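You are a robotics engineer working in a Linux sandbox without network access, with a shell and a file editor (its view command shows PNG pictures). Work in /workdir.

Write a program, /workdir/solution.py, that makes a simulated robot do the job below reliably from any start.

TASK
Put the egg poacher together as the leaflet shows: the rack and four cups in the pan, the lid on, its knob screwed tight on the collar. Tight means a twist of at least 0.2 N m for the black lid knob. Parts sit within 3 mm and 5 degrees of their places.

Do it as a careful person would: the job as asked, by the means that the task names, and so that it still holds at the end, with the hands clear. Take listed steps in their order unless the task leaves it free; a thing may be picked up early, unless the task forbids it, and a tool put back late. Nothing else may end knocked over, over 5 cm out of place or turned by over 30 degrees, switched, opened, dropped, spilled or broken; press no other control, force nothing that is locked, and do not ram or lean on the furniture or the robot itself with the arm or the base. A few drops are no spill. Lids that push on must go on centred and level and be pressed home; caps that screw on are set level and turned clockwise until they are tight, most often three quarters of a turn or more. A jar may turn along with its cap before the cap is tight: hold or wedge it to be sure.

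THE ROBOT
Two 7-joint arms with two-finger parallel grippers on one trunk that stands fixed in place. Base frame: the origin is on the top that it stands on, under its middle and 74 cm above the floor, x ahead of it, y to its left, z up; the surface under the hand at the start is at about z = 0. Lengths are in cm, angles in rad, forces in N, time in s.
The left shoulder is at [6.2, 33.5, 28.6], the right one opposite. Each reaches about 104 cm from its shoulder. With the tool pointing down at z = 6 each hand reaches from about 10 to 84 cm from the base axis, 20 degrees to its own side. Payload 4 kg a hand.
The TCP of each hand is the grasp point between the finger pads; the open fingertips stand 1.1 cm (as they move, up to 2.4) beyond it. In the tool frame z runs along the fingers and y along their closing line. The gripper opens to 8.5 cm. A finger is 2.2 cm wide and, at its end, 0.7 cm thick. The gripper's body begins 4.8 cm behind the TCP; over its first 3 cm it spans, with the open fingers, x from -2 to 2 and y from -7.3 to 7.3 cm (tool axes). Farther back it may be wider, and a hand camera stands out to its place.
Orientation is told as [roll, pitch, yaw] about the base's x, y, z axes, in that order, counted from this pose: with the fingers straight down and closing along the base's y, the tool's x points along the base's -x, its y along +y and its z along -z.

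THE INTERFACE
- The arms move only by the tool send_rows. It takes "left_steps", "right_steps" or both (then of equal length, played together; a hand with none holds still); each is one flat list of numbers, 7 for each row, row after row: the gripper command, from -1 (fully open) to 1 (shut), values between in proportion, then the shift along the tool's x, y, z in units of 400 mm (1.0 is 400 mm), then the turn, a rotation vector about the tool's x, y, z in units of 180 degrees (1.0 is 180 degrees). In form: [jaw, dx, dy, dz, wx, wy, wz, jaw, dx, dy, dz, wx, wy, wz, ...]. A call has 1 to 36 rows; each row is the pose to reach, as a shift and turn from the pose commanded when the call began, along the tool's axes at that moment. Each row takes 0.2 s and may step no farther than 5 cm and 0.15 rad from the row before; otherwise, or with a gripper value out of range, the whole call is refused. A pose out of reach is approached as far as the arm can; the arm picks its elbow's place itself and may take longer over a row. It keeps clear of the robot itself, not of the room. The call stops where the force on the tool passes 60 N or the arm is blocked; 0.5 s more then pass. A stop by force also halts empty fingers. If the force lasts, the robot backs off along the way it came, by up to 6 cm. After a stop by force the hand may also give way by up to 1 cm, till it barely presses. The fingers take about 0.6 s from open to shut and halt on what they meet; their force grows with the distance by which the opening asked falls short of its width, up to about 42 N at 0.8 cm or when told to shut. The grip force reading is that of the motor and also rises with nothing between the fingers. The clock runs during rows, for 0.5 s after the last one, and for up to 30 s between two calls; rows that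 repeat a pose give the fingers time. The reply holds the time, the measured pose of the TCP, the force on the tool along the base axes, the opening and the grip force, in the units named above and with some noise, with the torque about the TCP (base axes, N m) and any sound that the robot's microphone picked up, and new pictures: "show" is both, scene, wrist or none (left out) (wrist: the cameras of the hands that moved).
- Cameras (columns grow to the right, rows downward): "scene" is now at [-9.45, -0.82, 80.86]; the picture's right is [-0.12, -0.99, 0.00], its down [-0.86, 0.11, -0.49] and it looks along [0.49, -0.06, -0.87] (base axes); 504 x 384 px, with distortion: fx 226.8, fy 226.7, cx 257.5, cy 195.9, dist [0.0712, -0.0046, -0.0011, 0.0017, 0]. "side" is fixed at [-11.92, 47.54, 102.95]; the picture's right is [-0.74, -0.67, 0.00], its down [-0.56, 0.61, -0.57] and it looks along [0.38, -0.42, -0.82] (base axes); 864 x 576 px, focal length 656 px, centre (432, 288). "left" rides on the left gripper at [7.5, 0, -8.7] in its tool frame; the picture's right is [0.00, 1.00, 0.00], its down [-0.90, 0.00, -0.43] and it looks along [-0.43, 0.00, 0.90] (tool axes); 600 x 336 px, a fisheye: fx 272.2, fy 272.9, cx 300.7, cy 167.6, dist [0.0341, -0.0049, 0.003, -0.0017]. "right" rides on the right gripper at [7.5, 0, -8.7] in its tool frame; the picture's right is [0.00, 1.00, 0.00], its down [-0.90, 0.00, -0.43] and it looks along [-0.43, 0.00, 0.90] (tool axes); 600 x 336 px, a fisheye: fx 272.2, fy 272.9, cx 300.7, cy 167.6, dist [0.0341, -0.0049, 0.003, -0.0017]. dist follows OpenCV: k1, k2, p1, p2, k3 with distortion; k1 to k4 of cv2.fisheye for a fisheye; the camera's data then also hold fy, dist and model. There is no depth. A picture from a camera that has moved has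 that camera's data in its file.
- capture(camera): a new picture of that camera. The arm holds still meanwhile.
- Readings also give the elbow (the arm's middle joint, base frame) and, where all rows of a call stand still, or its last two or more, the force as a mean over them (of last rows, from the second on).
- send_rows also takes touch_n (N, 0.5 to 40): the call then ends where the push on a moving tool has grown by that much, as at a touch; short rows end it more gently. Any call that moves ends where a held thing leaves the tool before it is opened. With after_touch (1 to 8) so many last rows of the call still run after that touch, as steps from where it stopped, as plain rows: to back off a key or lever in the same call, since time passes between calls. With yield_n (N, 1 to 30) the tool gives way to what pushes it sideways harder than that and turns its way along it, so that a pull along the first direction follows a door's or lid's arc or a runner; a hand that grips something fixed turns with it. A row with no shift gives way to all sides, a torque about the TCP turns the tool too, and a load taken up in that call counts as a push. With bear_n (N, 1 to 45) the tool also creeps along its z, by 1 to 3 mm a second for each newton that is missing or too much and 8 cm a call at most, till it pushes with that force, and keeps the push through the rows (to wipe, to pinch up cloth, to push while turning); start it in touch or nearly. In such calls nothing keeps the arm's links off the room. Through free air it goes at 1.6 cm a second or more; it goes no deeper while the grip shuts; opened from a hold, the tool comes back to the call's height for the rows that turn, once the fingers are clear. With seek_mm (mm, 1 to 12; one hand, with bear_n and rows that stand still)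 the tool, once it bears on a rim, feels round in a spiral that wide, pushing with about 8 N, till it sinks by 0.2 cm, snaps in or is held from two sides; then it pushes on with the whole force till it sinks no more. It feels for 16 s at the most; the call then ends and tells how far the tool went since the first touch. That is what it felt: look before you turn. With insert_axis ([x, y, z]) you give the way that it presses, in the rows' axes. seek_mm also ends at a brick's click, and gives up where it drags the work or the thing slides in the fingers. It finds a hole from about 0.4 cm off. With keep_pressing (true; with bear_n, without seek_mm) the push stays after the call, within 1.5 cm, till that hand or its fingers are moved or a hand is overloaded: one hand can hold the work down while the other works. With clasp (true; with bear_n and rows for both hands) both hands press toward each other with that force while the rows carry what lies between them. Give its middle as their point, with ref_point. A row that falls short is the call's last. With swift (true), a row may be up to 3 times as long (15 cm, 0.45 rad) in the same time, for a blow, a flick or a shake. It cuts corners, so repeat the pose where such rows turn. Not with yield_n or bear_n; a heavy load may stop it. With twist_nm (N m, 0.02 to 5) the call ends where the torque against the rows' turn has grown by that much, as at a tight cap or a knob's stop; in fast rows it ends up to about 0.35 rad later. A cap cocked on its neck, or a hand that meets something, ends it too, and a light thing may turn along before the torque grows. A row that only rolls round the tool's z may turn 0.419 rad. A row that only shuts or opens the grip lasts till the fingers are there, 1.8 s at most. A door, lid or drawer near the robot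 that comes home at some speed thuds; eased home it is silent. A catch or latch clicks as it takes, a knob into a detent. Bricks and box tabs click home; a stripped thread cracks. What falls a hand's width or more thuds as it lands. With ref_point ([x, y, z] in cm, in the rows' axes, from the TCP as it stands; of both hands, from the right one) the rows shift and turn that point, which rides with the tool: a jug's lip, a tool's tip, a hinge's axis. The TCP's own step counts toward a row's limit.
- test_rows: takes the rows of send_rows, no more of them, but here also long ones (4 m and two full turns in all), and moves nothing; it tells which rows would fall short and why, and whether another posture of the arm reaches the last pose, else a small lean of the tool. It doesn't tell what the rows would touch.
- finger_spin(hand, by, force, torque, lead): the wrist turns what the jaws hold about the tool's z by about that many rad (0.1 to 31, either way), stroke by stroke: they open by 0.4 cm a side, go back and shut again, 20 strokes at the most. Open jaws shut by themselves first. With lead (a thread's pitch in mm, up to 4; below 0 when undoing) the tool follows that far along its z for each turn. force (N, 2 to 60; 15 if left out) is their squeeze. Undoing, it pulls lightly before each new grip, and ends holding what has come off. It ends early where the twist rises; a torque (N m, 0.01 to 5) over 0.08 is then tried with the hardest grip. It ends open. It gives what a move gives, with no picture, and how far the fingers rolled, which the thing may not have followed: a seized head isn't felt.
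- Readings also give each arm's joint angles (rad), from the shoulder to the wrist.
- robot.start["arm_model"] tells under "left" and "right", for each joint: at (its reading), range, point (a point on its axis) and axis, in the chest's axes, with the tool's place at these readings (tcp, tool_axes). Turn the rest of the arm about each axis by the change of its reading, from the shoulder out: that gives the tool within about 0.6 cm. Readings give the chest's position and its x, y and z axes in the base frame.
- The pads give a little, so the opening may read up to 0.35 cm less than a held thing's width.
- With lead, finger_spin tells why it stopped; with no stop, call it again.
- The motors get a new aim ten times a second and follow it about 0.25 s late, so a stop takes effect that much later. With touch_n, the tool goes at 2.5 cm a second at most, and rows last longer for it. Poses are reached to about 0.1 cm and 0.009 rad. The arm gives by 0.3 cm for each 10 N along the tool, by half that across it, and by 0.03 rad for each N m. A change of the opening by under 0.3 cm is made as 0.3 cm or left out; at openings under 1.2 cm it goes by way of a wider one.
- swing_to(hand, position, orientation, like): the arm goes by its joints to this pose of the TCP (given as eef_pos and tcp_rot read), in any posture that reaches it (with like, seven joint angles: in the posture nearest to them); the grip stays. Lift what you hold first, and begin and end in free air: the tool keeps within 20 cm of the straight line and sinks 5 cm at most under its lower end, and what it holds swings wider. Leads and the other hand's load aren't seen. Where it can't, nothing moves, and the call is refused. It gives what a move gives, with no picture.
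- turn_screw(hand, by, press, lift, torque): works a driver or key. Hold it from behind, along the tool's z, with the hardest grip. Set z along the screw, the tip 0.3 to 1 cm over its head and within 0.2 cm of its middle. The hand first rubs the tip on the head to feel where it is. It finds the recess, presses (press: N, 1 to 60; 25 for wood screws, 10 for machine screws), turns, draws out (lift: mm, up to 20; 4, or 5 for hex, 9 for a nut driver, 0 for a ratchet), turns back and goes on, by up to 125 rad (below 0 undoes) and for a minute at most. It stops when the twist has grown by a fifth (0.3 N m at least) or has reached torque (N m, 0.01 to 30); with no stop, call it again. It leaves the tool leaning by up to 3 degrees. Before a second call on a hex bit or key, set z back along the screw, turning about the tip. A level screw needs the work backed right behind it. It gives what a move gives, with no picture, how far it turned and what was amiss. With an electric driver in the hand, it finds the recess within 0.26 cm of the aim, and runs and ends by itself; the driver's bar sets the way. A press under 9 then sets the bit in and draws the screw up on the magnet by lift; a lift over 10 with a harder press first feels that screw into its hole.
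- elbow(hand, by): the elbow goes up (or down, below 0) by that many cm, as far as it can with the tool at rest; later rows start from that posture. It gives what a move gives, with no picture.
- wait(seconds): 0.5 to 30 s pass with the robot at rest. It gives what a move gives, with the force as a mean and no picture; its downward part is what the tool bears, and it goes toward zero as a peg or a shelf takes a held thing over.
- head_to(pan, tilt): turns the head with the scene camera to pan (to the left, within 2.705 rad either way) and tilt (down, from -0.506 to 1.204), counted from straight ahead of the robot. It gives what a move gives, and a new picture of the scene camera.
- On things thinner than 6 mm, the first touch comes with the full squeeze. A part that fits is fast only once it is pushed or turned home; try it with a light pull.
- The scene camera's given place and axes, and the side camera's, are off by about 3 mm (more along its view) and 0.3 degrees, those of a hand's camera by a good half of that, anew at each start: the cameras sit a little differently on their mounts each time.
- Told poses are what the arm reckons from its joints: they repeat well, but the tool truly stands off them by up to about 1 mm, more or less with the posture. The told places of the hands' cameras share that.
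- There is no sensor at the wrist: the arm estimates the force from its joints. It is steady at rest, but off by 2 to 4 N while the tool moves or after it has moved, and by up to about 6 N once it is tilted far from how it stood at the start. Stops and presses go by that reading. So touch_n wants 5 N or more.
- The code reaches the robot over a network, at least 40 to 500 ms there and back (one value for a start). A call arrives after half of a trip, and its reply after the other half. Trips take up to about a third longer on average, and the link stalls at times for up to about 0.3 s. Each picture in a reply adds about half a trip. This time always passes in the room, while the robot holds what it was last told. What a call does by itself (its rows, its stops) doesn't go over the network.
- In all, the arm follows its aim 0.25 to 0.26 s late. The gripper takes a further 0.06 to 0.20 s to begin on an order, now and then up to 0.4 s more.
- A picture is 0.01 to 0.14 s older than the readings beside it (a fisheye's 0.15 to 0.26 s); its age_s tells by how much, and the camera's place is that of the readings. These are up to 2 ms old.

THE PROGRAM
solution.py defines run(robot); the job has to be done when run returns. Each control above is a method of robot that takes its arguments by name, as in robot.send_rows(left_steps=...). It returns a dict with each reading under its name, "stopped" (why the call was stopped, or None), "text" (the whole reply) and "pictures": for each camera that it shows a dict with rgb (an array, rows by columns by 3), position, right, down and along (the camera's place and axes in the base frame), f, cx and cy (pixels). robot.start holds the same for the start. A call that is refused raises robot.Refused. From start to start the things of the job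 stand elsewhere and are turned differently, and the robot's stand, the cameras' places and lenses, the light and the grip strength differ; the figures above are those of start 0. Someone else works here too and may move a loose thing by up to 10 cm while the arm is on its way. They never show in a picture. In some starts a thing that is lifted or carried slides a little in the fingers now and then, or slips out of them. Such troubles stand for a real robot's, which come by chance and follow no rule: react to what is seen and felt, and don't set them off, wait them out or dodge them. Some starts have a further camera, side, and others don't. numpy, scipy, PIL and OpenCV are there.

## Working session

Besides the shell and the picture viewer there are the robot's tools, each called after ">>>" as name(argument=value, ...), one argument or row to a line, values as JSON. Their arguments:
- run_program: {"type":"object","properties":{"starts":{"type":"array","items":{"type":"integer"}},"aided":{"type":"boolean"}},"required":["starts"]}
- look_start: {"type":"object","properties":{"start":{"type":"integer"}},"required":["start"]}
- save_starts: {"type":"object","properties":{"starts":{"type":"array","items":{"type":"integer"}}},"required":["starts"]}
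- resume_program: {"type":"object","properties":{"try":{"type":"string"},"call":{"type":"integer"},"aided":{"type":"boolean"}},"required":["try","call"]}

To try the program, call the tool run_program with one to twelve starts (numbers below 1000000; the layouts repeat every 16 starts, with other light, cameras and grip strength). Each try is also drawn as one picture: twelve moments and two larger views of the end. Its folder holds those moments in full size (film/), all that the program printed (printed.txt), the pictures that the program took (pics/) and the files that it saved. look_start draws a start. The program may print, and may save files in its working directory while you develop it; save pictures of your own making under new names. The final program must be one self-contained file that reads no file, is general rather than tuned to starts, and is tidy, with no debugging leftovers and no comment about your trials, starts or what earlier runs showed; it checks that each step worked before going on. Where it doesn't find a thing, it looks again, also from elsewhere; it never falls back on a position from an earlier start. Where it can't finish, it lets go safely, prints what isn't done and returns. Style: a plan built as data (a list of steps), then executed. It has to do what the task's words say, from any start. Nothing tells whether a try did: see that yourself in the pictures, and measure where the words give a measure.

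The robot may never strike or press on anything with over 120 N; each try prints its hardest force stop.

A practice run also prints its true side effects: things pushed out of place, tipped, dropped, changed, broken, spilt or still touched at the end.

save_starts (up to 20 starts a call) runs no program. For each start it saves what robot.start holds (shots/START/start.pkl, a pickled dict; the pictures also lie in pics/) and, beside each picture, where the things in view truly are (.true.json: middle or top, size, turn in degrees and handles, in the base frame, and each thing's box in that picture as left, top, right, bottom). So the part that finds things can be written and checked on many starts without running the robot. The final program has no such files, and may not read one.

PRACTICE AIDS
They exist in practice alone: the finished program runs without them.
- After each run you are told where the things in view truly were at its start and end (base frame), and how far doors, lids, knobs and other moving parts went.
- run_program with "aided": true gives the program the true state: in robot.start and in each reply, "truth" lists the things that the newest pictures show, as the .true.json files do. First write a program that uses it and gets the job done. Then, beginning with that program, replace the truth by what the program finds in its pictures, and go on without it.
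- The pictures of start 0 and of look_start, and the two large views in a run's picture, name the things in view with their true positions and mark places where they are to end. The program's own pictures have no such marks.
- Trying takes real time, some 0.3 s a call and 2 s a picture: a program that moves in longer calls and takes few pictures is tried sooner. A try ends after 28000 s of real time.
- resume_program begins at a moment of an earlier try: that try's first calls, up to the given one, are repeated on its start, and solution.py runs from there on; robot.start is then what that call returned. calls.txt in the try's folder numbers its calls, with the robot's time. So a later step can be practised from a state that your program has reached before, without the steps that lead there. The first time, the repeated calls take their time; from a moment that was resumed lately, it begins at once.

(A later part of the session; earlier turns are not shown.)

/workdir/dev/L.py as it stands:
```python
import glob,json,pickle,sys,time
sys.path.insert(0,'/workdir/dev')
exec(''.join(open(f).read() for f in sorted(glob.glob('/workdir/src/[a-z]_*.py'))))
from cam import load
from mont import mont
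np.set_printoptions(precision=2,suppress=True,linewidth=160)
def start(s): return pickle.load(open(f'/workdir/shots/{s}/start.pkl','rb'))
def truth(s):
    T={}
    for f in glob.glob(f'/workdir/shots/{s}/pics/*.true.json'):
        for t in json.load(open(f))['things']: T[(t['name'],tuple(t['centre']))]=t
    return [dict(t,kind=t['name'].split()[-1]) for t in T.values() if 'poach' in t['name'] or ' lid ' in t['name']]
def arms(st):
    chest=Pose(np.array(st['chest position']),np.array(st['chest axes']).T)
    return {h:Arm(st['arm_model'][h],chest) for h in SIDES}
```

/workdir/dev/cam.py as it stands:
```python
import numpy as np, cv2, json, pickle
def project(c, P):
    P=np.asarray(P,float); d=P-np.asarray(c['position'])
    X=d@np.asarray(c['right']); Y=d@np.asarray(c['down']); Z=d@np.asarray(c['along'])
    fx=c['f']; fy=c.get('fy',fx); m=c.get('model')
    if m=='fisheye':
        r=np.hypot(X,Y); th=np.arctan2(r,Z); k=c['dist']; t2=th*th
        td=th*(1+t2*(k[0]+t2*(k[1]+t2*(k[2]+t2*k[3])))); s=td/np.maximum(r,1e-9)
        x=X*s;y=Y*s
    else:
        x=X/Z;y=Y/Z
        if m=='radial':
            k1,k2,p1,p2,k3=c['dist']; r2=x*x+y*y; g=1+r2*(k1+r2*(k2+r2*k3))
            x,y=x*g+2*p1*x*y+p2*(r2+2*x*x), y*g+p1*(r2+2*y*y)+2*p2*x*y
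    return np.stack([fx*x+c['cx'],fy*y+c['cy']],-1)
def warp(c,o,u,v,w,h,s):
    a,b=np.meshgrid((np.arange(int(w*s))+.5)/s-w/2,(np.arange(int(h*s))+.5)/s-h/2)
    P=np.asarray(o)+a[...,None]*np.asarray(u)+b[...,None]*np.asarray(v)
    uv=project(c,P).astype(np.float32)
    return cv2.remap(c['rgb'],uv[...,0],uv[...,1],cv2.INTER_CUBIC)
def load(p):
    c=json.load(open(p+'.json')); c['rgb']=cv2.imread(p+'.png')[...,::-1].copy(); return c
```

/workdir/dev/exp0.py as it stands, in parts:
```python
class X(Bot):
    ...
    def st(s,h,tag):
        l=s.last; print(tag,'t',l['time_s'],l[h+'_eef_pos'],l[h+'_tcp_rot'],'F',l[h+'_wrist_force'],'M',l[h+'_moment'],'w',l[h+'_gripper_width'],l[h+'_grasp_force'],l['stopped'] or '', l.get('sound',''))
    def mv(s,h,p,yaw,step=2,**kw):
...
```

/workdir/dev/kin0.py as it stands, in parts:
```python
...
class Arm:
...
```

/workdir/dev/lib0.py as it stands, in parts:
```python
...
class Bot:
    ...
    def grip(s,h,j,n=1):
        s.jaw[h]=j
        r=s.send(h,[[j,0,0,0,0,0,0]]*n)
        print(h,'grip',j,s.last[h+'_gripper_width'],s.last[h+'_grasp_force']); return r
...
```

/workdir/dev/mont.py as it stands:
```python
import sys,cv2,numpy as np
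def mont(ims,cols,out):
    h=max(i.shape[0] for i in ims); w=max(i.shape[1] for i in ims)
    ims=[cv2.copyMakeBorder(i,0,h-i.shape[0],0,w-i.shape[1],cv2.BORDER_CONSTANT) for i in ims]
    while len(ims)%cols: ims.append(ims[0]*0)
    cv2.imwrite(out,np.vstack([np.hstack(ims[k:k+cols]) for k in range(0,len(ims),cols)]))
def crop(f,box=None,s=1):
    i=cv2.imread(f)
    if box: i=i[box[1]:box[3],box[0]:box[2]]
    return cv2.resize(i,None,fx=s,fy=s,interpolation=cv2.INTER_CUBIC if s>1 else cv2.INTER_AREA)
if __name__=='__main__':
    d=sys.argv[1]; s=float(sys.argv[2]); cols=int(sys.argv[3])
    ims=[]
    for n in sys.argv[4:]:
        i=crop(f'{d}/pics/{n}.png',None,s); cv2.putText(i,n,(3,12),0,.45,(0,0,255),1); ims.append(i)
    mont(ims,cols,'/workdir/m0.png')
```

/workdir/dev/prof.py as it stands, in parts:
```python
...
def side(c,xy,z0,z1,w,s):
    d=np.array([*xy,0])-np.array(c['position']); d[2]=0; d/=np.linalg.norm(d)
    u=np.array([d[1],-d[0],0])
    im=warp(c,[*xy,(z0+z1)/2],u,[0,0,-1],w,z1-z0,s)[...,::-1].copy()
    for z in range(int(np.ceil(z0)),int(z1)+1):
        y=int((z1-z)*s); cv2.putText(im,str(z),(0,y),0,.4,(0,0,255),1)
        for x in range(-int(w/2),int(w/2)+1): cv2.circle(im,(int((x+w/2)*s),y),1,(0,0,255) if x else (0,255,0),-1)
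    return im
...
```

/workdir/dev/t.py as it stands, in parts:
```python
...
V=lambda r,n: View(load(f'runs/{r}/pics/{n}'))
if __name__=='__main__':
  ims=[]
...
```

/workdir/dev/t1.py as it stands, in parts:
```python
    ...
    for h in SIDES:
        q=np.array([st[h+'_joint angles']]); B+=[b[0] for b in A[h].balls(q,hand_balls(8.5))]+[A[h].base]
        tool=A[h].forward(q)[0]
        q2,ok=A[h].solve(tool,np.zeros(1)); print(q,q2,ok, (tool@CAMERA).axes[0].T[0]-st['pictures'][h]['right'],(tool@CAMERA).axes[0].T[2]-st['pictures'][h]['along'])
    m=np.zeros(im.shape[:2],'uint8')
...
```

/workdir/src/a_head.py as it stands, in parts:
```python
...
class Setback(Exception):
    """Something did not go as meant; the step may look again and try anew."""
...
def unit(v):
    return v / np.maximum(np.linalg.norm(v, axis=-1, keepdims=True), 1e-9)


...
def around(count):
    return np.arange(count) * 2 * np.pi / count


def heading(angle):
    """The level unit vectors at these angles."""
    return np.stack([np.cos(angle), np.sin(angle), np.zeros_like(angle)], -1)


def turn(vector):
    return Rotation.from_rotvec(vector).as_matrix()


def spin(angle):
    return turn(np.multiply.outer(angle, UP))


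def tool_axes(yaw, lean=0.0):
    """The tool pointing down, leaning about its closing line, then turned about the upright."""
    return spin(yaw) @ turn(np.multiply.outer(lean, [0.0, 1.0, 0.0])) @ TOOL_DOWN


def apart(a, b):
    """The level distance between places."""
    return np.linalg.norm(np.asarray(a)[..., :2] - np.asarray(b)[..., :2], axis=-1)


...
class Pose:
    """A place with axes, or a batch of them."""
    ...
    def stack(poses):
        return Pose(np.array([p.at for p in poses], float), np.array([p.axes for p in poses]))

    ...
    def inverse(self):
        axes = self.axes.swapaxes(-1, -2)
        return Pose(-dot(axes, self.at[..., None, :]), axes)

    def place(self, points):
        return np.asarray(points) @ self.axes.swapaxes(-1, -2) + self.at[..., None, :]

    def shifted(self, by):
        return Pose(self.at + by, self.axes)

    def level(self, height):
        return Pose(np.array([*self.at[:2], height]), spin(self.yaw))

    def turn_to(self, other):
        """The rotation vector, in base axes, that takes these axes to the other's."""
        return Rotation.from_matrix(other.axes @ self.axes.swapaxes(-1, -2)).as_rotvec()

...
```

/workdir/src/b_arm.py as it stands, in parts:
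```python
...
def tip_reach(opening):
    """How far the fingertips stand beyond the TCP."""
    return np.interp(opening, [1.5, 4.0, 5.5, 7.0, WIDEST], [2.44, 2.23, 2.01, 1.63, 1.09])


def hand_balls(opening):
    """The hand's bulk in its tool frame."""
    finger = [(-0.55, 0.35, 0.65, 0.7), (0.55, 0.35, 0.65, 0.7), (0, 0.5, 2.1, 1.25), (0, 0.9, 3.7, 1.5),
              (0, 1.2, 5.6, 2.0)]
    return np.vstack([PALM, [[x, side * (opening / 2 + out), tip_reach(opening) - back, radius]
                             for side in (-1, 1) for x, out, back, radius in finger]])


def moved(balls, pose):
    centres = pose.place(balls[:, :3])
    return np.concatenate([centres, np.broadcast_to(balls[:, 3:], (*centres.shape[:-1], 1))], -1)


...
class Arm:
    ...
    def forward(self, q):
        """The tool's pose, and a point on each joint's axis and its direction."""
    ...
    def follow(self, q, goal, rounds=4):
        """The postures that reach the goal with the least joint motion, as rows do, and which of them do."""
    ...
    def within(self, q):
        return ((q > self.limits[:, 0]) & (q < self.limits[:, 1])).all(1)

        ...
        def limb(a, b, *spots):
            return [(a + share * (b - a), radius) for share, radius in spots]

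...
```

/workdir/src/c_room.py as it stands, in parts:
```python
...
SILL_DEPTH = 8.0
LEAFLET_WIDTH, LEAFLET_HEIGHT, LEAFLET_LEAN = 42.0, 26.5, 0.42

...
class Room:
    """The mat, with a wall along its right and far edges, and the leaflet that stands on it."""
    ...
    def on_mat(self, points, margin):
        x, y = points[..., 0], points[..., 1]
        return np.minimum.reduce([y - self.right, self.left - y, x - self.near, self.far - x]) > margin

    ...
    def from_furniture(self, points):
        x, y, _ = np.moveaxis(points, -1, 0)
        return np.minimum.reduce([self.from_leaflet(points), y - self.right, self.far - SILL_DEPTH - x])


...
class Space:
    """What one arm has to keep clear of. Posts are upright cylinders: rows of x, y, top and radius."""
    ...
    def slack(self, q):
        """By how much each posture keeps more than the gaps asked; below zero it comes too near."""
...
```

View /workdir/m0.png

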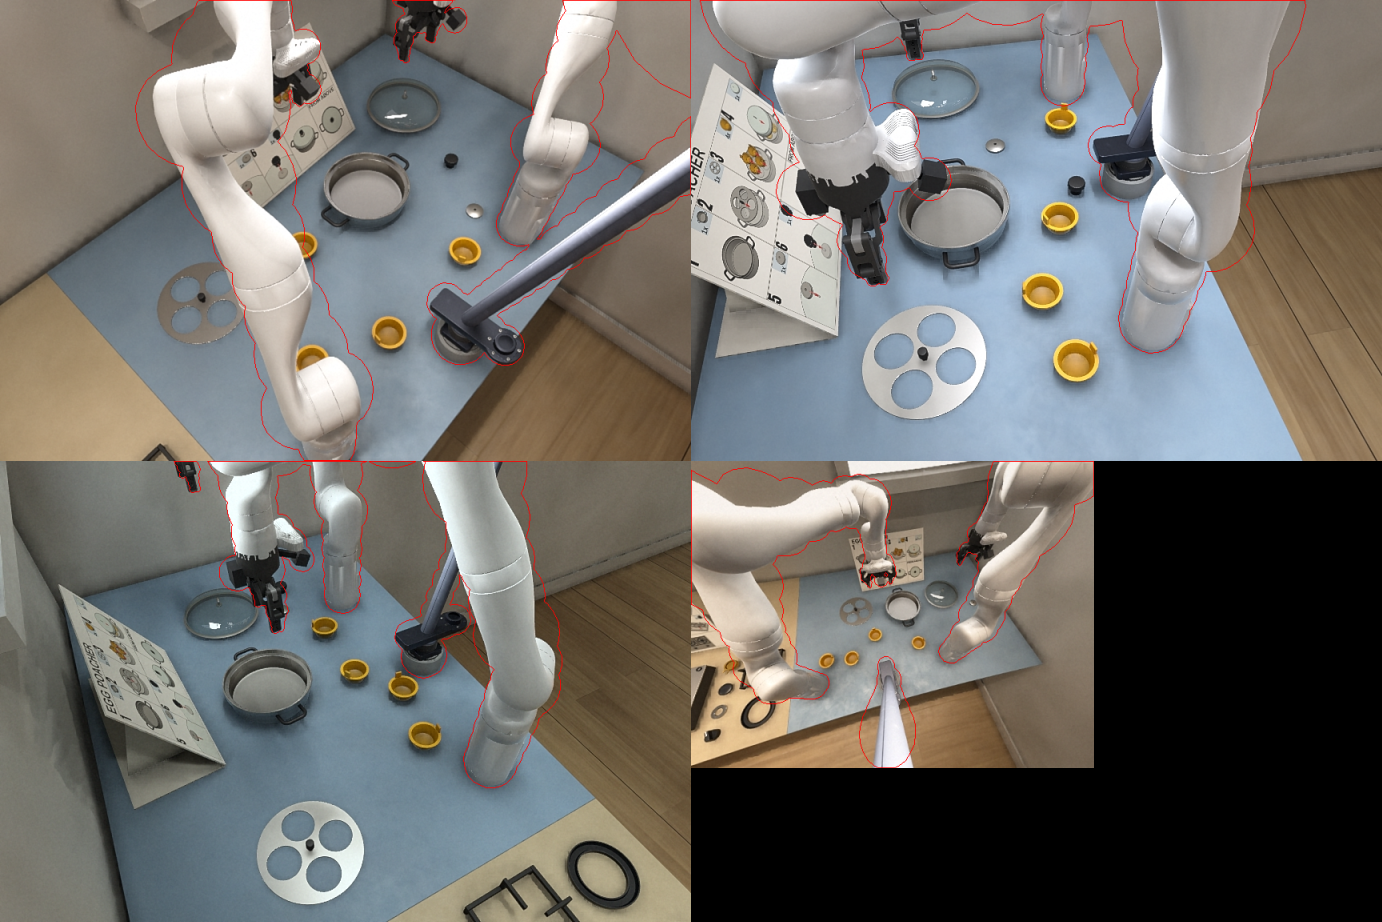

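```bash
cd /workdir; sed -i 's/26.5, 0.42/26.5, 0.35/' src/c_room.py
cat > src/d_parts.py <<'E'
# ---------------------------------------------------------------- the parts

@dataclass(frozen=True)
class Grip:
    """A way to pinch a part. Heights count from its foot; `offset` runs along its x axis, to a tab."""
    width: float
    opening: float
    release: float
    tips: float
    contact: float
    leans: tuple
    offset: float = 0.0
    squeeze: float = 0.0

    def poses(self):
        """Every such grasp, as the tool's pose in the part's frame, and how far each leans."""
        yaws = (np.pi / 2, -np.pi / 2) if self.offset else around(24)
        yaw, lean = np.array(list(product(yaws, self.leans))).T
        axes = tool_axes(yaw, lean)
        slope, depth = np.maximum(np.abs(lean), 1e-3), self.contact - self.tips
        side_edge = depth * np.tan(slope)
        end_edge = np.minimum(depth / np.tan(slope), 2 * PAD_HALF / np.cos(slope) - side_edge)
        way = np.where(lean < 0, 1.0, -1.0)
        corner = [self.offset, 0, self.tips] - (way * (end_edge - side_edge) / 2)[:, None] * heading(yaw)
        return Pose(corner - (way * PAD_HALF)[:, None] * axes[..., 0] - tip_reach(self.width) * axes[..., 2], axes), lean


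@dataclass(frozen=True)
class Kind:
    """A kind of part. Its bulk is told as upright cylinders: (x, top, radius), in its own frame."""
    name: str
    count: int
    bulk: tuple
    grip: Grip = None
    rough_grip: Grip = None
    onto: str = None
    seats: tuple = ()

    @property
    def radius(self):
        return self.bulk[0][2]

    @property
    def top(self):
        return max(top for _, top, _ in self.bulk)

    def balls(self):
        size = min(self.radius / 2, 1.4)
        ring = (self.radius - size + 0.2) * heading(around(int(2 + 2.2 * self.radius))) + size * UP
        return np.c_[ring, np.full(len(ring), size)]


def turned_seats(height, count):
    return tuple(Pose(height * UP, spin(yaw)) for yaw in around(count))


SLIGHT = (0.0, -0.15, 0.15, -0.3, 0.3)
STEEP = (*SLIGHT, -0.45, 0.45, -0.6, 0.6, -0.8, 0.8, -1.0, 1.0)
HOLES = np.pi / 4 + around(4)
HOLE_CIRCLE = 5.27
TAB_CIRCLE = 3.15

RACK_GRIP = Grip(width=1.6, opening=3.8, release=3.0, tips=1.0, contact=2.0, leans=SLIGHT)
TAB_GRIP = Grip(width=0.45, opening=2.2, release=1.3, tips=3.66, contact=4.15, leans=(0.0, -0.15, 0.15),
                offset=TAB_CIRCLE)
FLANGE_GRIP = Grip(width=6.95, opening=WIDEST, release=WIDEST, tips=1.4, contact=2.7, leans=STEEP, squeeze=6.5)
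LID_GRIP = Grip(width=0.55, opening=2.8, release=2.2, tips=4.7, contact=5.6, leans=SLIGHT)
COLLAR_GRIP = Grip(width=4.0, opening=5.6, release=5.2, tips=0.08, contact=0.4, leans=SLIGHT)
KNOB_GRIP = Grip(width=3.55, opening=5.2, release=4.8, tips=1.2, contact=2.05, leans=SLIGHT)

KINDS = {kind.name: kind for kind in (
    Kind("pan", 1, ((0, 5.6, 10.4), (-10.8, 5.4, 3.9), (10.8, 5.4, 3.9))),
    Kind("rack", 1, ((0, 0.2, 9.9), (0, 2.8, 0.8)), RACK_GRIP, replace(RACK_GRIP, leans=STEEP[:9]), "pan",
         turned_seats(4.4, 4)),
    Kind("lid", 1, ((0, 3.0, 10.4), (0, 4.4, 8.0), (0, 6.5, 0.3)), LID_GRIP, replace(LID_GRIP, leans=STEEP[:9]), "pan",
         turned_seats(4.9, 24)),
    Kind("cup", 4, ((0, 2.9, 3.5), (TAB_CIRCLE, 4.6, 0.9)), TAB_GRIP, FLANGE_GRIP, "rack",
         tuple(Pose(HOLE_CIRCLE * heading(yaw) - 2.3 * UP, spin(yaw)) for yaw in HOLES)),
    Kind("collar", 1, ((0, 0.9, 2.05),), COLLAR_GRIP, replace(COLLAR_GRIP, leans=STEEP[:11]), "lid",
         turned_seats(4.4, 24)),
    Kind("knob", 1, ((0, 2.8, 1.75),), KNOB_GRIP, replace(KNOB_GRIP, leans=STEEP), "lid", turned_seats(5.7, 24)),
)}


@dataclass(eq=False)
class Part:
    kind: Kind
    pose: Pose
    placed: bool = False

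    def posts(self):
        return [[*(self.pose.at + x * heading(self.pose.yaw))[:2], self.pose.at[2] + top, radius]
                for x, top, radius in self.kind.bulk]


E
cat > src/g_hand.py <<'E'
# ---------------------------------------------------------------- driving the hands

class Rig:
    """The robot's controls and its newest readings."""

    def __init__(self, robot):
        self.robot = robot
        self.state = dict(robot.start)

    def call(self, control, **arguments):
        try:
            reply = getattr(self.robot, control)(**arguments)
        except self.robot.Refused as refusal:
            raise Setback(f"{control} was refused: {refusal}") from refusal
        self.state.update(reply)
        return reply

    def rest(self):
        self.call("wait", seconds=0.5)

    def picture(self, camera):
        return self.call("capture", camera=camera)["pictures"][camera]


@dataclass
class Load:
    """A held part, and the tool's pose in that part's frame."""
    part: Part
    grip: Grip
    grasp: Pose

    def balls(self):
        return np.vstack([hand_balls(self.grip.release), moved(self.part.kind.balls(), self.grasp.inverse())])


class Hand:
    def __init__(self, rig, side):
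        self.rig, self.side = rig, side
        chest = Pose(np.array(rig.state["chest position"]), np.array(rig.state["chest axes"]).T)
        self.arm = Arm(rig.state["arm_model"][side], chest)
        self.asked = self.width
        self.mount = Pose(np.zeros(3))
        self.load = None

    def reading(self, name):
        return np.array(self.rig.state[f"{self.side}_{name}"], float)

    @property
    def pose(self):
        return Pose(self.reading("eef_pos"), Rotation.from_euler("xyz", self.reading("tcp_rot")).as_matrix() @ TOOL_DOWN)

    @property
    def posture(self):
        return self.reading("joint angles")

    @property
    def width(self):
        return float(self.reading("gripper_width"))

    def bulk(self, postures=None):
        """The balls of the whole arm, as it stands or in all of these postures."""
        postures = self.posture[None] if postures is None else postures
        limbs = self.arm.balls(postures, hand_balls(self.width))
        return np.vstack([self.arm.base, *(limb.reshape(-1, 4) for limb in limbs)])

    def holds(self, grip):
        return -0.25 < self.width - grip.width < 0.4

    def move(self, control, **arguments):
        """Makes a move, keeps track of the load and tells why the move was stopped, if it was."""
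        stopped = self.rig.call(control, **arguments)["stopped"]
        if self.load:
            part = self.load.part
            part.pose = self.pose @ self.load.grasp.inverse()
            if not self.holds(self.load.grip):
                self.load, part.pose = None, part.pose.level(0.0)
                raise Setback(f"the {part.kind.name} slipped out of the fingers")
        return stopped

    def rows(self, count, shift=np.zeros(3), twist=np.zeros(3), **guards):
        """Even rows to a shift and a turn in the tool's own axes."""
        jaw = np.clip(1 - 2 * self.asked / WIDEST, -1, 1)
        steps = [float(value) for k in range(1, count + 1)
                 for value in (jaw, *(shift * k / count / 40), *(twist * k / count / np.pi))]
        return self.move("send_rows", **{f"{self.side}_steps": steps}, **guards)

    def jaws(self, opening):
        self.asked = opening
        self.rows(1)

    def line(self, goal, stride=3.0, **guards):
        """Goes straight to the goal. With a guard it tells whether something stopped it."""
        start = self.pose
        shift, twist = start.axes.T @ (goal.at - start.at), start.axes.T @ start.turn_to(goal)
        count = min(int(max(np.linalg.norm(shift) / stride, np.linalg.norm(twist) / 0.1)) + 1, 36)
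        stopped = self.rows(count, shift, twist, **guards)
        if stopped and guards:
            return True
        if np.linalg.norm(self.pose.at - goal.at) > 0.6 or np.linalg.norm(self.pose.turn_to(goal)) > 0.05:
            raise Setback(f"the {self.side} hand fell short ({stopped or 'out of reach'})")
        return False

    def roll(self, angle, stride, **guards):
        """Turns clockwise about the tool's own axis, and tells whether something stopped it."""
        return bool(self.rows(int(abs(angle) / stride) + 1, twist=angle * UP, **guards))

    def swing(self, posture):
        tool = self.arm.forward(posture[None])[0][0]
        angles = Rotation.from_matrix(tool.axes @ TOOL_DOWN).as_euler("xyz")
        stopped = self.move("swing_to", hand=self.side, position=tool.at.tolist(), orientation=angles.tolist(),
                            like=posture.tolist())
        if np.linalg.norm(self.pose.at - tool.at) > 1.5:
            raise Setback(f"the {self.side} arm did not arrive ({stopped})")


E
cat > src/h_job.py <<'E'
# ---------------------------------------------------------------- the job

HEADROOM = 4.0
TOUCH = 6.0
STROKE = 3.4
TIGHT = 0.35


@dataclass
class Way:
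    """A posture of one arm, straight above the tool's goal of that index."""
    cost: float
    hand: Hand
    index: int
    posture: np.ndarray


class Job:
    def __init__(self, robot):
        self.rig = Rig(robot)
        self.hands = [Hand(self.rig, side) for side in SIDES]
        self.room = None
        self.parts = []
        self.tight = False

    # ------------------------------------------------------------ what is where

    def other(self, hand):
        return self.hands[hand is self.hands[0]]

    def known(self, name, placed):
        return [part for part in self.parts if part.kind.name == name and part.placed == placed]

    def assembled(self):
        return [part for part in self.parts if part.placed]

    def posts(self, without=()):
        held = [hand.load.part for hand in self.hands if hand.load]
        return np.array([post for part in self.parts if part not in (*without, *held)
                         for post in part.posts()]).reshape(-1, 4)

    def skyline(self):
        """The height above which nothing on the mat is in the way."""
        return max([KINDS["lid"].top, *self.posts()[:, 2]])

    def update(self, part, pose):
        """Takes a new pose of a part; what has been put together goes along."""
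        change = pose @ part.pose.inverse()
        for member in self.assembled() if part.placed else [part]:
            member.pose = change @ member.pose

    def base_for(self, kind):
        return self.known(kind.onto, True)[0]

    def free_seats(self, kind):
        base, taken = self.base_for(kind), self.known(kind.name, True)
        return [seat for seat in kind.seats if all(apart((base.pose @ seat).at, part.pose.at) > 2 for part in taken)]

    def free_spots(self, part):
        """Bare places on the mat where a part can be set down, those handy for both arms first."""
        spots = np.array([[x, y, 0.0] for x in range(18, 52, 3) for y in range(-60, 61, 3)])
        posts = self.posts([part])
        gap = np.minimum((apart(spots[:, None], posts) - posts[:, 3]).min(1), self.room.from_furniture(spots) - 6)
        reach = np.array([apart(spots, hand.arm.shoulder) for hand in self.hands])
        cost = 0.1 * np.maximum(reach.max(0) - 58, 0) + 0.4 * np.maximum(33 - reach.min(0), 0)
        cost += 0.5 * np.maximum(part.kind.radius + 8 - gap, 0) + 0.3 * np.maximum(24 - apart(spots, [0, 0]), 0)
        good = (gap > part.kind.radius + 3) & self.room.on_mat(spots, part.kind.radius + 4)
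        return spots[good][np.argsort(cost[good])]

    # ------------------------------------------------------------ getting about

    def space(self, hand, carried, without=(), partner=None):
        """The room for one arm, with the other arm in the postures given, else parked."""
        robot = self.other(hand).bulk(PARKED[None] if partner is None else partner)
        return Space(hand.arm, carried, self.room, np.vstack([MAST, robot]), self.posts(without))

    def ways(self, hand, space, goals, rise, costs):
        index, postures, cost = space.postures(goals, rise)
        cost += costs[index] + 0.35 * np.abs(postures - hand.posture).max(1)
        return [Way(c, hand, i, q) for c, i, q in sorted(zip(cost, index, postures), key=lambda way: way[0])]

    def reach(self, hand, posture):
        """Swings an arm to a posture round whatever is in the way; False if no route is found."""
        space = self.space(hand, hand.load.balls() if hand.load else hand_balls(hand.width),
                           partner=self.other(hand).posture[None])
        space.floor, space.posts = KINDS["lid"].top + 1.5, space.posts + [0, 0, 1.2, 0.5]
        route = space.route(hand.posture, posture, 0.3 if hand.load else np.pi)
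        for stop in route or ():
            if np.abs(stop - hand.posture).max() > 0.01:
                hand.swing(stop)
        return route is not None

    def rise(self, hand):
        """Lifts a hand straight up till it and its load are above everything on the mat."""
        balls = moved(hand.load.balls() if hand.load else hand_balls(hand.width), hand.pose)
        short = self.clear_height(hand.pose.at) - (balls[:, 2] - balls[:, 3]).min()
        if short > 0.5:
            hand.line(hand.pose.shifted(short * UP))

    def clear_height(self, at):
        posts = self.posts()
        return max([KINDS["lid"].top, *posts[apart(posts, at) < 20, 2]]) + HEADROOM

    def park(self, hand):
        self.rise(hand)
        if not self.reach(hand, PARKED):
            raise Setback(f"the {hand.side} arm has no way to its rest")

    def go(self, ways, alone=True):
        """Takes the cheapest of these ways that an arm can get to."""
        for way in sorted(ways, key=lambda way: way.cost)[:8]:
            if alone:
                self.park(self.other(way.hand))
            self.rise(way.hand)
            if self.reach(way.hand, way.posture):
                return way
        raise Setback("no arm can get there")

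    def switch_cost(self, hand):
        return 0.3 * np.abs(self.other(hand).posture - PARKED).max()

    # ------------------------------------------------------------ looking

    def look_at(self, part, attempt=0, hands=None):
        """Brings a hand's camera near a part; each attempt looks from another side."""
        middle = part.pose.at + part.kind.top / 2 * UP
        distance = 19 + 1.3 * part.kind.radius + 5 * (attempt % 2)
        yaw, lean = np.array(list(product(around(12), (0.0, -0.3, -0.6, 0.3)))).T
        axes = tool_axes(yaw, lean)
        sight = axes @ CAMERA.axes @ unit(np.array([0.0, -0.12, 1.0]))
        eyes = middle - distance * sight
        goals = Pose(eyes - axes @ CAMERA.at, axes)
        costs = 1.5 * np.abs(lean) + (attempt > 0) * 1.5 * np.cos(yaw - 2.4 * attempt)
        ways = []
        for hand in hands or self.hands:
            space = self.space(hand, hand_balls(WIDEST))
            space.floor = KINDS["lid"].top + 2.5
            rim = part.pose.place(min(part.kind.radius, 4) * heading(around(8)))
            hidden = [blocked(eye, rim, np.vstack([space.robot, hand.arm.base])).mean() for eye in eyes]
            ways += self.ways(hand, space, goals, 0.0, costs + 8 * np.array(hidden) + self.switch_cost(hand))
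        return self.view(self.go(ways).hand)

    # ------------------------------------------------------------ taking and setting down

    def set_down_ways(self, hand, load, targets, costs):
        """Ways to bring a load to one of these poses."""
        kind = load.part.kind
        goals = targets @ load.grasp
        if kind.onto == "pan":
            costs = costs + 1.5 * dot(goals.axes[..., 0], heading(self.base_for(kind).pose.yaw)) ** 2
        seated = [load.part, *(self.assembled() if targets.at[0, 2] > 1 else ())]
        rise = self.clear_height(targets.at[0]) - targets.at[0, 2]
        return self.ways(hand, self.space(hand, load.balls(), seated), goals, rise, costs)

    def choose_grasps(self, part, grip, targets, costs):
        """Ways to take a part so that it can be brought to one of the targets, and the grasps they point to."""
        grasps, lean = grip.poses()
        goals = part.pose @ grasps
        rise = self.clear_height(part.pose.at) - part.pose.at[2]
        without = [part, *(self.assembled() if part.pose.at[2] > 1 else ())]
        ways = []
        for hand in self.hands:
            space = self.space(hand, hand_balls(grip.opening), without)
            onward = {}
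            for way in self.ways(hand, space, goals, rise, 5 * np.abs(lean) + self.switch_cost(hand)):
                if way.index not in onward:
                    if sum(map(bool, onward.values())) >= 8 or len(onward) >= 30:
                        break
                    onward[way.index] = self.set_down_ways(hand, Load(part, grip, grasps[way.index]), targets, costs)
                if onward[way.index]:
                    way.cost += min(last.cost + 0.35 * (np.abs(last.posture - way.posture).max()
                                                        - np.abs(last.posture - hand.posture).max())
                                    for last in onward[way.index])
                    ways.append(way)
        return ways, grasps

    def take(self, part, grip, ways, grasps):
        """Picks a part up, with a last look from just above it."""
        way = self.go(ways)
        hand, grasp = way.hand, grasps[way.index]
        hand.jaws(grip.opening)
        above = (part.kind.top - grip.tips + 2.5) * UP
        hand.line((part.pose @ grasp).shifted(above))
        if self.track(part, self.view(hand)) > 1.2:
            raise Setback(f"the {part.kind.name} has been moved")
        goal = part.pose @ grasp
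        hand.line(goal.shifted(above - UP))
        if hand.line(goal, stride=0.5, touch_n=TOUCH + 2) and hand.pose.at[2] > goal.at[2] + 0.3:
            raise Setback(f"the fingers met something above the {part.kind.name}")
        hand.jaws(grip.squeeze)
        if not hand.holds(grip):
            raise Setback(f"the fingers did not close on the {part.kind.name}")
        part.placed = False
        hand.load = Load(part, grip, part.pose.inverse() @ hand.pose)
        hand.line(hand.pose.shifted(2 * UP), stride=0.7)
        self.gauge(hand, self.view(hand))
        return hand

    def lower(self, hand, target):
        """Lowers the load onto its target till it touches, and tells how far above the target it rests."""
        goal = target @ hand.load.grasp
        hand.line(Pose(np.array([*goal.at[:2], hand.pose.at[2]]), goal.axes))
        self.rig.rest()
        hand.line(goal.shifted(-0.7 * UP), stride=0.25, touch_n=TOUCH)
        return hand.pose.at[2] - goal.at[2]

    def let_go(self, hand):
        load, hand.load = hand.load, None
        hand.jaws(load.grip.release)
        hand.line(hand.pose.shifted((load.part.kind.top - load.grip.tips + 0.5) * UP), stride=0.8)
        self.rise(hand)

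    def spot_targets(self, part):
        spots = self.free_spots(part)
        if not len(spots):
            raise Setback(f"there is no room to set the {part.kind.name} down")
        spots = spots[[0, *np.flatnonzero(apart(spots, spots[0]) > 12)[:1]]]
        targets = Pose.stack([Pose(spot, spin(yaw)) for spot in spots for yaw in around(12)])
        return targets, np.arange(len(targets.at)) // 12 * 2.0

    def set_aside(self, hand):
        """Sets the load down on a bare place of the mat."""
        targets, costs = self.spot_targets(hand.load.part)
        target = targets[self.go(self.set_down_ways(hand, hand.load, targets, costs)).index]
        hand.line((target @ hand.load.grasp).shifted(2.5 * UP), stride=0.5, touch_n=TOUCH + 4)
        self.lower(hand, target)
        hand.load.part.pose = hand.load.part.pose.level(0.0)
        self.let_go(hand)

    def fetch(self, kind, attempt):
        """Takes a part of this kind, first moving it into the open if no hand can take it as its seat needs."""
        for _ in range(2):
            part = self.find(kind, attempt)
            seats = self.base_for(kind).pose @ Pose.stack(self.free_seats(kind))
            ways, grasps = self.choose_grasps(part, kind.grip, seats, self.seat_costs(seats))
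            if ways:
                return self.take(part, kind.grip, ways, grasps)
            ways, grasps = self.choose_grasps(part, kind.rough_grip, *self.spot_targets(part))
            self.set_aside(self.take(part, kind.rough_grip, ways, grasps))
        raise Setback(f"no hand can bring the {kind.name} to its seat")

    def seat_costs(self, seats):
        """Seats that only one arm reaches are filled first, while there is a choice of parts."""
        return -0.08 * np.max([apart(seats.at, hand.arm.shoulder) for hand in self.hands], axis=0)

    def seat(self, hand):
        """Sets the load into its place, after a look at it and at what it goes onto."""
        part = hand.load.part
        base, seats = self.base_for(part.kind), Pose.stack(self.free_seats(part.kind))
        targets = base.pose @ seats
        seat = seats[self.go(self.set_down_ways(hand, hand.load, targets, self.seat_costs(targets))).index]
        above = max(post[2] for member in self.assembled() for post in member.posts()) + 0.9
        hand.line((base.pose @ seat).level(above) @ hand.load.grasp)
        view = self.view(hand)
        self.gauge(hand, view)
        if self.track(self.landmark(), view) > 1.5:
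            raise Setback("the pan has been moved")
        short = self.lower(hand, base.pose @ seat)
        if abs(short) > 0.35:
            raise Setback(f"the {part.kind.name} came to rest {short:+.1f} cm off its seat's height")
        part.pose, part.placed = part.pose.level((base.pose @ seat).at[2]), True
        self.let_go(hand)
        self.confirm(hand, part, seat)

    def landmark(self):
        """The part whose outline tells where the poacher stands."""
        return (self.known("lid", True) or self.known("pan", True))[0]

    # ------------------------------------------------------------ screwing

    def sweep(self, hand, posture):
        """The postures that a stroke about this one goes through."""
        q, tool, postures = np.array([posture, posture]), hand.arm.forward(posture[None])[0][0], [posture]
        for angle in np.linspace(0, STROKE / 2, 5)[1:]:
            q = hand.arm.follow(q, Pose(tool.at, spin(np.array([angle, -angle])) @ tool.axes))[0]
            postures += list(q)
        return np.array(postures)

    def steadying_poses(self):
        """Poses in which shut, slanting fingers rest on the glass near the lid's rim."""
        sides = around(24)
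        axes = tool_axes(sides + np.pi, np.full(24, -np.pi / 4))
        return Pose(self.landmark().pose.at + 9.6 * heading(sides) + 5.9 * UP, axes)

    def share_out(self, grasp):
        """Chooses which hand turns the knob and how the other one steadies the lid."""
        options, rests = [], self.steadying_poses()
        goals = Pose(np.tile(grasp.at, (24, 1)), tool_axes(around(24)))
        for hand in self.hands:
            space = self.space(hand, hand_balls(KNOB_GRIP.opening), self.assembled())
            ways = [way for way in self.ways(hand, space, goals, HEADROOM + 2, np.zeros(24)) if abs(way.posture[6]) < 0.4]
            for way in ways[:4]:
                top = hand.arm.forward(way.posture[None])[0]
                swept = self.sweep(hand, hand.arm.follow(way.posture[None], top.shifted(-(HEADROOM + 2) * UP))[0][0])
                if hand.arm.within(swept).all() and space.slack(swept).min() > 0:
                    helper = self.other(hand)
                    beside = self.space(helper, hand_balls(1.5), self.assembled(), np.vstack([swept, way.posture]))
                    helps = self.ways(helper, beside, rests, HEADROOM + 2, np.zeros(24))
                    if helps:
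                        options.append((way.cost + helps[0].cost, way, helps))
        if not options:
            raise Setback("the arms cannot turn the knob and hold the lid")
        return min(options, key=lambda option: option[0])[1:]

    def steady(self, helps):
        way = self.go(helps, alone=False)
        hand, rest = way.hand, self.steadying_poses()[way.index]
        hand.jaws(1.5)
        hand.line(rest.shifted(1.5 * UP))
        self.rig.rest()
        if not hand.line(rest.shifted(-UP), stride=0.25, touch_n=TOUCH) or abs(hand.pose.at[2] - rest.at[2]) > 0.7:
            raise Setback("the helping hand did not come to rest on the lid")
        hand.rows(3, hand.pose.axes.T @ (-0.4 * UP))
        return hand

    def twist_held(self, hand):
        """Lets go of the knob and tells the twist that the fingers had been holding."""
        self.rig.rest()
        loaded = hand.reading("moment")[2]
        hand.jaws(KNOB_GRIP.release)
        self.rig.rest()
        return loaded - hand.reading("moment")[2]

    def turn_knob(self, hand):
        """Turns stroke by stroke till the knob bears a firm twist twice in a row."""
        middle, firm = hand.pose, 0
        for _ in range(14):
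            hand.roll(-STROKE / 2 - middle.turn_to(hand.pose) @ middle.axes[:, 2], 0.4)
            hand.jaws(0.0)
            if not hand.holds(KNOB_GRIP):
                raise Setback("the fingers did not close on the knob")
            self.rig.rest()
            met = hand.roll(0.5, 0.03, twist_nm=0.45) if firm else hand.roll(STROKE, 0.15, twist_nm=0.45)
            twist = self.twist_held(hand)
            firm = firm + 1 if met and twist > TIGHT else 0
            if firm == 2:
                return
        raise Setback("the knob did not get tight")

    # ------------------------------------------------------------ the steps

    def add(self, attempt, name):
        """Brings one more part of this kind into its place."""
        kind = KINDS[name]
        hand = next((hand for hand in self.hands if hand.load), None)
        if hand and (hand.load.grip is not kind.grip or attempt % 3 == 0):
            self.set_aside(hand)
            hand = None
        if attempt:
            self.inspect(self.landmark(), attempt) if not hand else None
        self.seat(hand or self.fetch(kind, attempt))

    def tighten(self, attempt):
        knob, lid = self.known("knob", True)[0], self.landmark()
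        grasp = KNOB_GRIP.poses()[0][0].shifted(-0.3 * UP)
        way, helps = self.share_out(knob.pose @ grasp)
        hand = self.go([way]).hand
        hand.jaws(KNOB_GRIP.opening)
        if self.track(lid, self.view(hand)) > 1.5:
            raise Setback("the pan has been moved")
        helper = self.steady(helps)
        self.track(lid, self.view(hand))
        goal = Pose(np.array([*lid.pose.at[:2], (knob.pose @ grasp).at[2]]), hand.pose.axes)
        hand.line(goal.shifted(2.5 * UP))
        if hand.line(goal, stride=0.5, touch_n=TOUCH + 2) and hand.pose.at[2] > goal.at[2] + 0.3:
            raise Setback("the fingers met something above the knob")
        self.turn_knob(hand)
        self.tight = True
        self.rise(hand)
        self.rise(helper)

    def withdraw(self, attempt):
        for hand in self.hands:
            if hand.load:
                self.set_aside(hand)
            self.park(hand)

    def recover(self):
        """Frees the hands from whatever they touch, keeping hold of a load."""
        for hand in self.hands:
            if not hand.load and hand.asked < hand.width - 0.2:
                hand.jaws(min(hand.width + 1.0, WIDEST))
            self.rise(hand)

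E
cat > src/i_look.py <<'E'
    # ------------------------------------------------------------ perception (stub)

    def view(self, hand):
        self.rig.rest()
        return self.rig.picture(hand.side)

    def find(self, kind, attempt):
        loose = self.known(kind.name, False)
        part = max(loose, key=lambda p: min(apart(p.pose.at, x) for x in ([6, 33], [6, -33], [3, 0])))
        self.inspect(part, attempt)
        return part

    def inspect(self, part, attempt):
        self.track(part, self.look_at(part, attempt))


def blocked(eye, points, balls):
    """Which points are hidden from the eye behind any of these balls."""
    rays, centres = points - eye, balls[:, :3] - eye
    length = np.linalg.norm(rays, axis=-1, keepdims=True)
    along = rays / length @ centres.T
    return ((along > 0) & (along < length) & (dot(centres, centres) - along ** 2 < balls[:, 3] ** 2)).any(-1)


E
cat > src/z_plan.py <<'E'
# ---------------------------------------------------------------- the plan

@dataclass(frozen=True)
class Step:
    what: str
    action: object
    arguments: tuple = ()
    attempts: int = 8


PLAN = [
    Step("find the pan and the parts", Job.survey),
    Step("set the rack into the pan", Job.add, ("rack",)),
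    *(Step(f"set cup {number} into the rack", Job.add, ("cup",)) for number in (1, 2, 3, 4)),
    Step("put the lid on", Job.add, ("lid",)),
    Step("put the collar on the lid's stud", Job.add, ("collar",)),
    Step("put the knob on the stud", Job.add, ("knob",)),
    Step("screw the knob tight", Job.tighten, attempts=3),
]
FINISH = Step("let go and take the hands away", Job.withdraw, attempts=3)


def carry_out(job, step):
    for attempt in range(step.attempts):
        try:
            if attempt:
                job.recover()
            step.action(job, attempt, *step.arguments)
            return True
        except Setback as setback:
            print(f"{step.what}: {setback}")
    return False


def run(robot):
    job, to_do = Job(robot), list(PLAN)
    while to_do and carry_out(job, to_do[0]):
        to_do.pop(0)
    if not carry_out(job, FINISH):
        to_do.append(FINISH)
    print("Not done: " + "; ".join(step.what for step in to_do) if to_do else "The egg poacher is put together.")
E
python3 - <<'E'
import re
s=open('/workdir/src/h_job.py').read()
s=s.replace('''    def add(self, attempt, name):''','''    def survey(self, attempt):
        self.take_stock()
        for hand in sorted(self.hands, key=lambda hand: -abs(hand.pose.at[1])):
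            self.park(hand)
        self.overview()
        self.inspect(self.landmark(), attempt)

    def add(self, attempt, name):''')
open('/workdir/src/h_job.py','w').write(s)
E
cat > dev/fake.py <<'E'
"""kinematic stand-in for the robot, for testing the planning"""
from L import *
import L
class Fake:
    class Refused(Exception): pass
    def __init__(s,st):
        s.start=st; s.A=arms(st); s.q={h:np.array(st[h+'_joint angles']) for h in SIDES}; s.w={h:8.5 for h in SIDES}; s.t=0; s.n=0; s.want=None; s.log=[]; s.turn=0; s.M=0
    def reply(s,stopped=None):
        r={'stopped':stopped,'pictures':{c:None for c in('left','right','scene')},'time_s':s.t}
        for h in SIDES:
            t=s.A[h].forward(s.q[h][None])[0][0]
            r.update({h+'_eef_pos':t.at,h+'_tcp_rot':Rotation.from_matrix(t.axes@TOOL_DOWN).as_euler('xyz'),h+'_joint angles':s.q[h],h+'_gripper_width':s.w[h],h+'_moment':[0,0,s.M]})
        return r
    def wait(s,seconds): s.t+=seconds+.3; return s.reply()
    def capture(s,camera): s.t+=.4; return s.reply()
    def swing_to(s,hand,position,orientation,like):
        d=np.abs(np.array(like)-s.q[hand]).max(); s.t+=d/.35+1; s.q[hand]=np.array(like); s.n+=1; s.log.append(f'{hand[0]}{d:.1f}'); return s.reply()
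    def send_rows(s,touch_n=None,twist_nm=None,**k):
        (key,v),=k.items(); h=key.split('_')[0]; v=np.reshape(v,(-1,7)); assert len(v)<=36
        t=s.A[h].forward(s.q[h][None])[0][0]; stopped=None
        if touch_n and s.short: v[:,1:4]*=1-s.short/np.linalg.norm(v[-1,1:4]*40); stopped='touch'; s.short=0
        for r in v:
            g=t@Pose(r[1:4]*40,turn(r[4:]*np.pi)); s.q[h]=s.A[h].follow(s.q[h][None],g)[0][0]
        w=(1-v[-1,0])/2*8.5; s.w[h]=s.want if w in(0,6.5) or abs(w-6.5)<1e-6 else w; s.M=0
        if twist_nm:
            s.turn+=v[-1,6]*np.pi
            if s.turn>25: stopped='twist'; s.M=.6
        s.t+=.2*len(v)+.8+(.5 if len(v)==1 else 0); return s.reply(stopped)
    short=0
def play(st,T,verbose=False):
    F=Fake(st)
    def take_stock(self):
        lf=[t for t in T if t['kind']=='leaflet'][0]['centre']
        self.room=Room(lf[1]-60,lf[1]+60,-8,lf[0]+12,np.array([lf[0]-9.65,lf[1],0]))
    def overview(self):
        self.parts=[Part(KINDS[t['kind']],Pose(np.array([*t['centre'][:2],0.]),spin(np.radians(t['yaw']))),t['kind']=='pan') for t in T if t['kind'] in KINDS]
    Job.take_stock=take_stock; Job.overview=overview; Job.track=lambda *a:0; Job.gauge=lambda *a:0; Job.confirm=lambda *a:0
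    def take(self,part,grip,ways,grasps):
        F.want=grip.width; h=O['take'](self,part,grip,ways,grasps)
        F.log.append(f"[{part.kind.name}{'' if grip is part.kind.grip else '*'} {np.pi-h.pose.tilt:.2f}]"); return h
    def lower(self,hand,target): F.short=.7; return O['lower'](self,hand,target)
    def steady(self,helps): F.short=1; F.want=3.55; return O['steady'](self,helps)
    Job.take=take; Job.lower=lower; Job.steady=steady
    t0=time.time(); run(F); print(f'   sim {F.t:.0f}s cpu {time.time()-t0:.0f}s swings {F.n}',' '.join(l for l in F.log if verbose or l[0]=='['))
O={k:getattr(Job,k) for k in('take','lower','steady')}
if __name__=='__main__':
    for s in map(int,sys.argv[1:]):
        print(s,end=' '); play(start(s),truth(s),len(sys.argv)<4)
E
cd dev; python3 fake.py 0 8
```

```text
0 The egg poacher is put together.
   sim 506s cpu 5s swings 44 r2.4 l2.3 r0.7 r0.7 l0.7 l0.5 [rack 0.00] l0.4 l0.5 l0.6 l1.2 [cup 0.00] l1.1 l0.7 l0.8 [cup 0.00] l0.8 l0.9 l0.9 l0.9 r1.2 r0.9 [cup 0.00] r0.8 r0.9 r0.2 [cup 0.00] r1.7 r1.1 r0.2 [lid 0.00] r0.3 r0.5 r0.9 l0.5 l0.9 l0.1 [collar 0.30] l0.4 l0.5 l0.7 [knob 0.15] l0.9 l1.0 r0.9 l0.5 l0.5 l0.7 l0.3 l0.8 l0.6 r0.9
8 The egg poacher is put together.
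   sim 516s cpu 5s swings 43 r2.6 l2.4 r0.8 r0.8 l0.8 l0.4 [rack 0.00] l0.8 l1.0 l0.8 [cup 0.15] l1.0 l1.4 r0.8 r0.6 r0.8 [cup 0.00] r0.7 r0.4 r1.7 l0.7 l0.7 [cup 0.00] l0.7 l0.6 l0.6 [cup 0.15] l1.0 l1.3 r0.6 r0.4 [lid 0.00] r0.8 r0.9 l0.7 l0.7 l0.2 [collar 0.00] l0.8 l1.0 r1.0 r0.1 [knob 0.00] r1.2 r1.2 l0.8 r0.6 r1.5 r0.9 l1.1 r1.6
```

```bash
cd /workdir/dev; python3 fake.py 0 1 2 3 4 5 6 7 8 9 10 11 12 13 14 15 2>&1 | cut -c1-260
```

```text
0 The egg poacher is put together.
   sim 506s cpu 5s swings 44 [rack 0.00] [cup 0.00] [cup 0.00] [cup 0.00] [cup 0.00] [lid 0.00] [collar 0.30] [knob 0.15]
1 The egg poacher is put together.
   sim 571s cpu 6s swings 52 [rack 0.00] [cup 0.00] [cup 0.00] [cup 0.00] [cup 0.15] [lid 0.00] [collar 0.15] [knob* 0.60] [knob 0.00]
2 The egg poacher is put together.
   sim 524s cpu 4s swings 42 [rack 0.00] [cup 0.00] [cup 0.00] [cup 0.15] [cup 0.00] [lid 0.00] [collar 0.15] [knob 0.15]
3 The egg poacher is put together.
   sim 507s cpu 4s swings 39 [rack 0.00] [cup 0.00] [cup 0.00] [cup 0.15] [cup 0.00] [lid 0.00] [collar 0.00] [knob 0.15]
4 The egg poacher is put together.
   sim 530s cpu 5s swings 40 [rack 0.00] [cup 0.15] [cup* 0.15] [cup 0.00] [cup 0.00] [cup 0.00] [lid 0.00] [collar 0.00] [knob 0.00]
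5 The egg poacher is put together.
   sim 545s cpu 6s swings 42 [rack 0.00] [cup 0.00] [cup 0.00] [cup 0.15] [cup* 0.30] [cup 0.00] [lid 0.00] [collar 0.00] [knob 0.15]
6 The egg poacher is put together.
   sim 622s cpu 8s swings 53 [rack 0.00] [cup 0.00] [cup 0.00] [cup* 0.30] [cup 0.00] [cup* 0.00] [cup 0.00] [lid 0.00] [collar 0.00] [knob* 0.45] [knob 0.00]
7 screw the knob tight: no arm can get there
screw the knob tight: no arm can get there
screw the knob tight: no arm can get there
Not done: screw the knob tight
   sim 382s cpu 6s swings 41 [rack 0.00] [cup 0.00] [cup 0.15] [cup 0.15] [cup 0.15] [lid 0.00] [collar 0.15] [knob 0.00]
8 The egg poacher is put together.
   sim 516s cpu 5s swings 43 [rack 0.00] [cup 0.15] [cup 0.00] [cup 0.00] [cup 0.15] [lid 0.00] [collar 0.00] [knob 0.00]
9 The egg poacher is put together.
   sim 577s cpu 6s swings 46 [rack 0.00] [cup 0.00] [cup 0.00] [cup* 0.00] [cup 0.00] [cup* 0.30] [cup 0.00] [lid 0.00] [collar 0.15] [knob 0.30]
10 The egg poacher is put together.
   sim 516s cpu 5s swings 41 [rack 0.00] [cup 0.00] [cup 0.15] [cup 0.00] [cup 0.00] [lid 0.00] [collar 0.00] [knob 0.15]
11 The egg poacher is put together.
   sim 547s cpu 5s swings 42 [rack 0.00] [cup 0.00] [cup 0.00] [cup* 0.30] [cup 0.00] [cup 0.15] [lid 0.00] [collar 0.30] [knob 0.00]
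12 The egg poacher is put together.
   sim 600s cpu 8s swings 42 [rack 0.00] [cup 0.15] [cup* 0.60] [cup 0.00] [cup* 0.15] [cup 0.00] [cup* 0.60] [cup 0.00] [lid 0.00] [collar 0.00] [knob 0.15]
13 The egg poacher is put together.
   sim 511s cpu 5s swings 41 [rack 0.00] [cup 0.00] [cup 0.00] [cup 0.00] [cup 0.00] [lid 0.00] [collar 0.00] [knob 0.30]
14 The egg poacher is put together.
   sim 563s cpu 6s swings 44 [rack 0.00] [cup 0.00] [cup 0.15] [cup* 0.45] [cup 0.00] [cup 0.15] [lid 0.00] [collar 0.00] [knob 0.00]
15 The egg poacher is put together.
   sim 502s cpu 5s swings 38 [rack 0.00] [cup 0.00] [cup 0.00] [cup 0.00] [cup 0.00] [lid 0.00] [collar 0.00] [knob 0.15]
```

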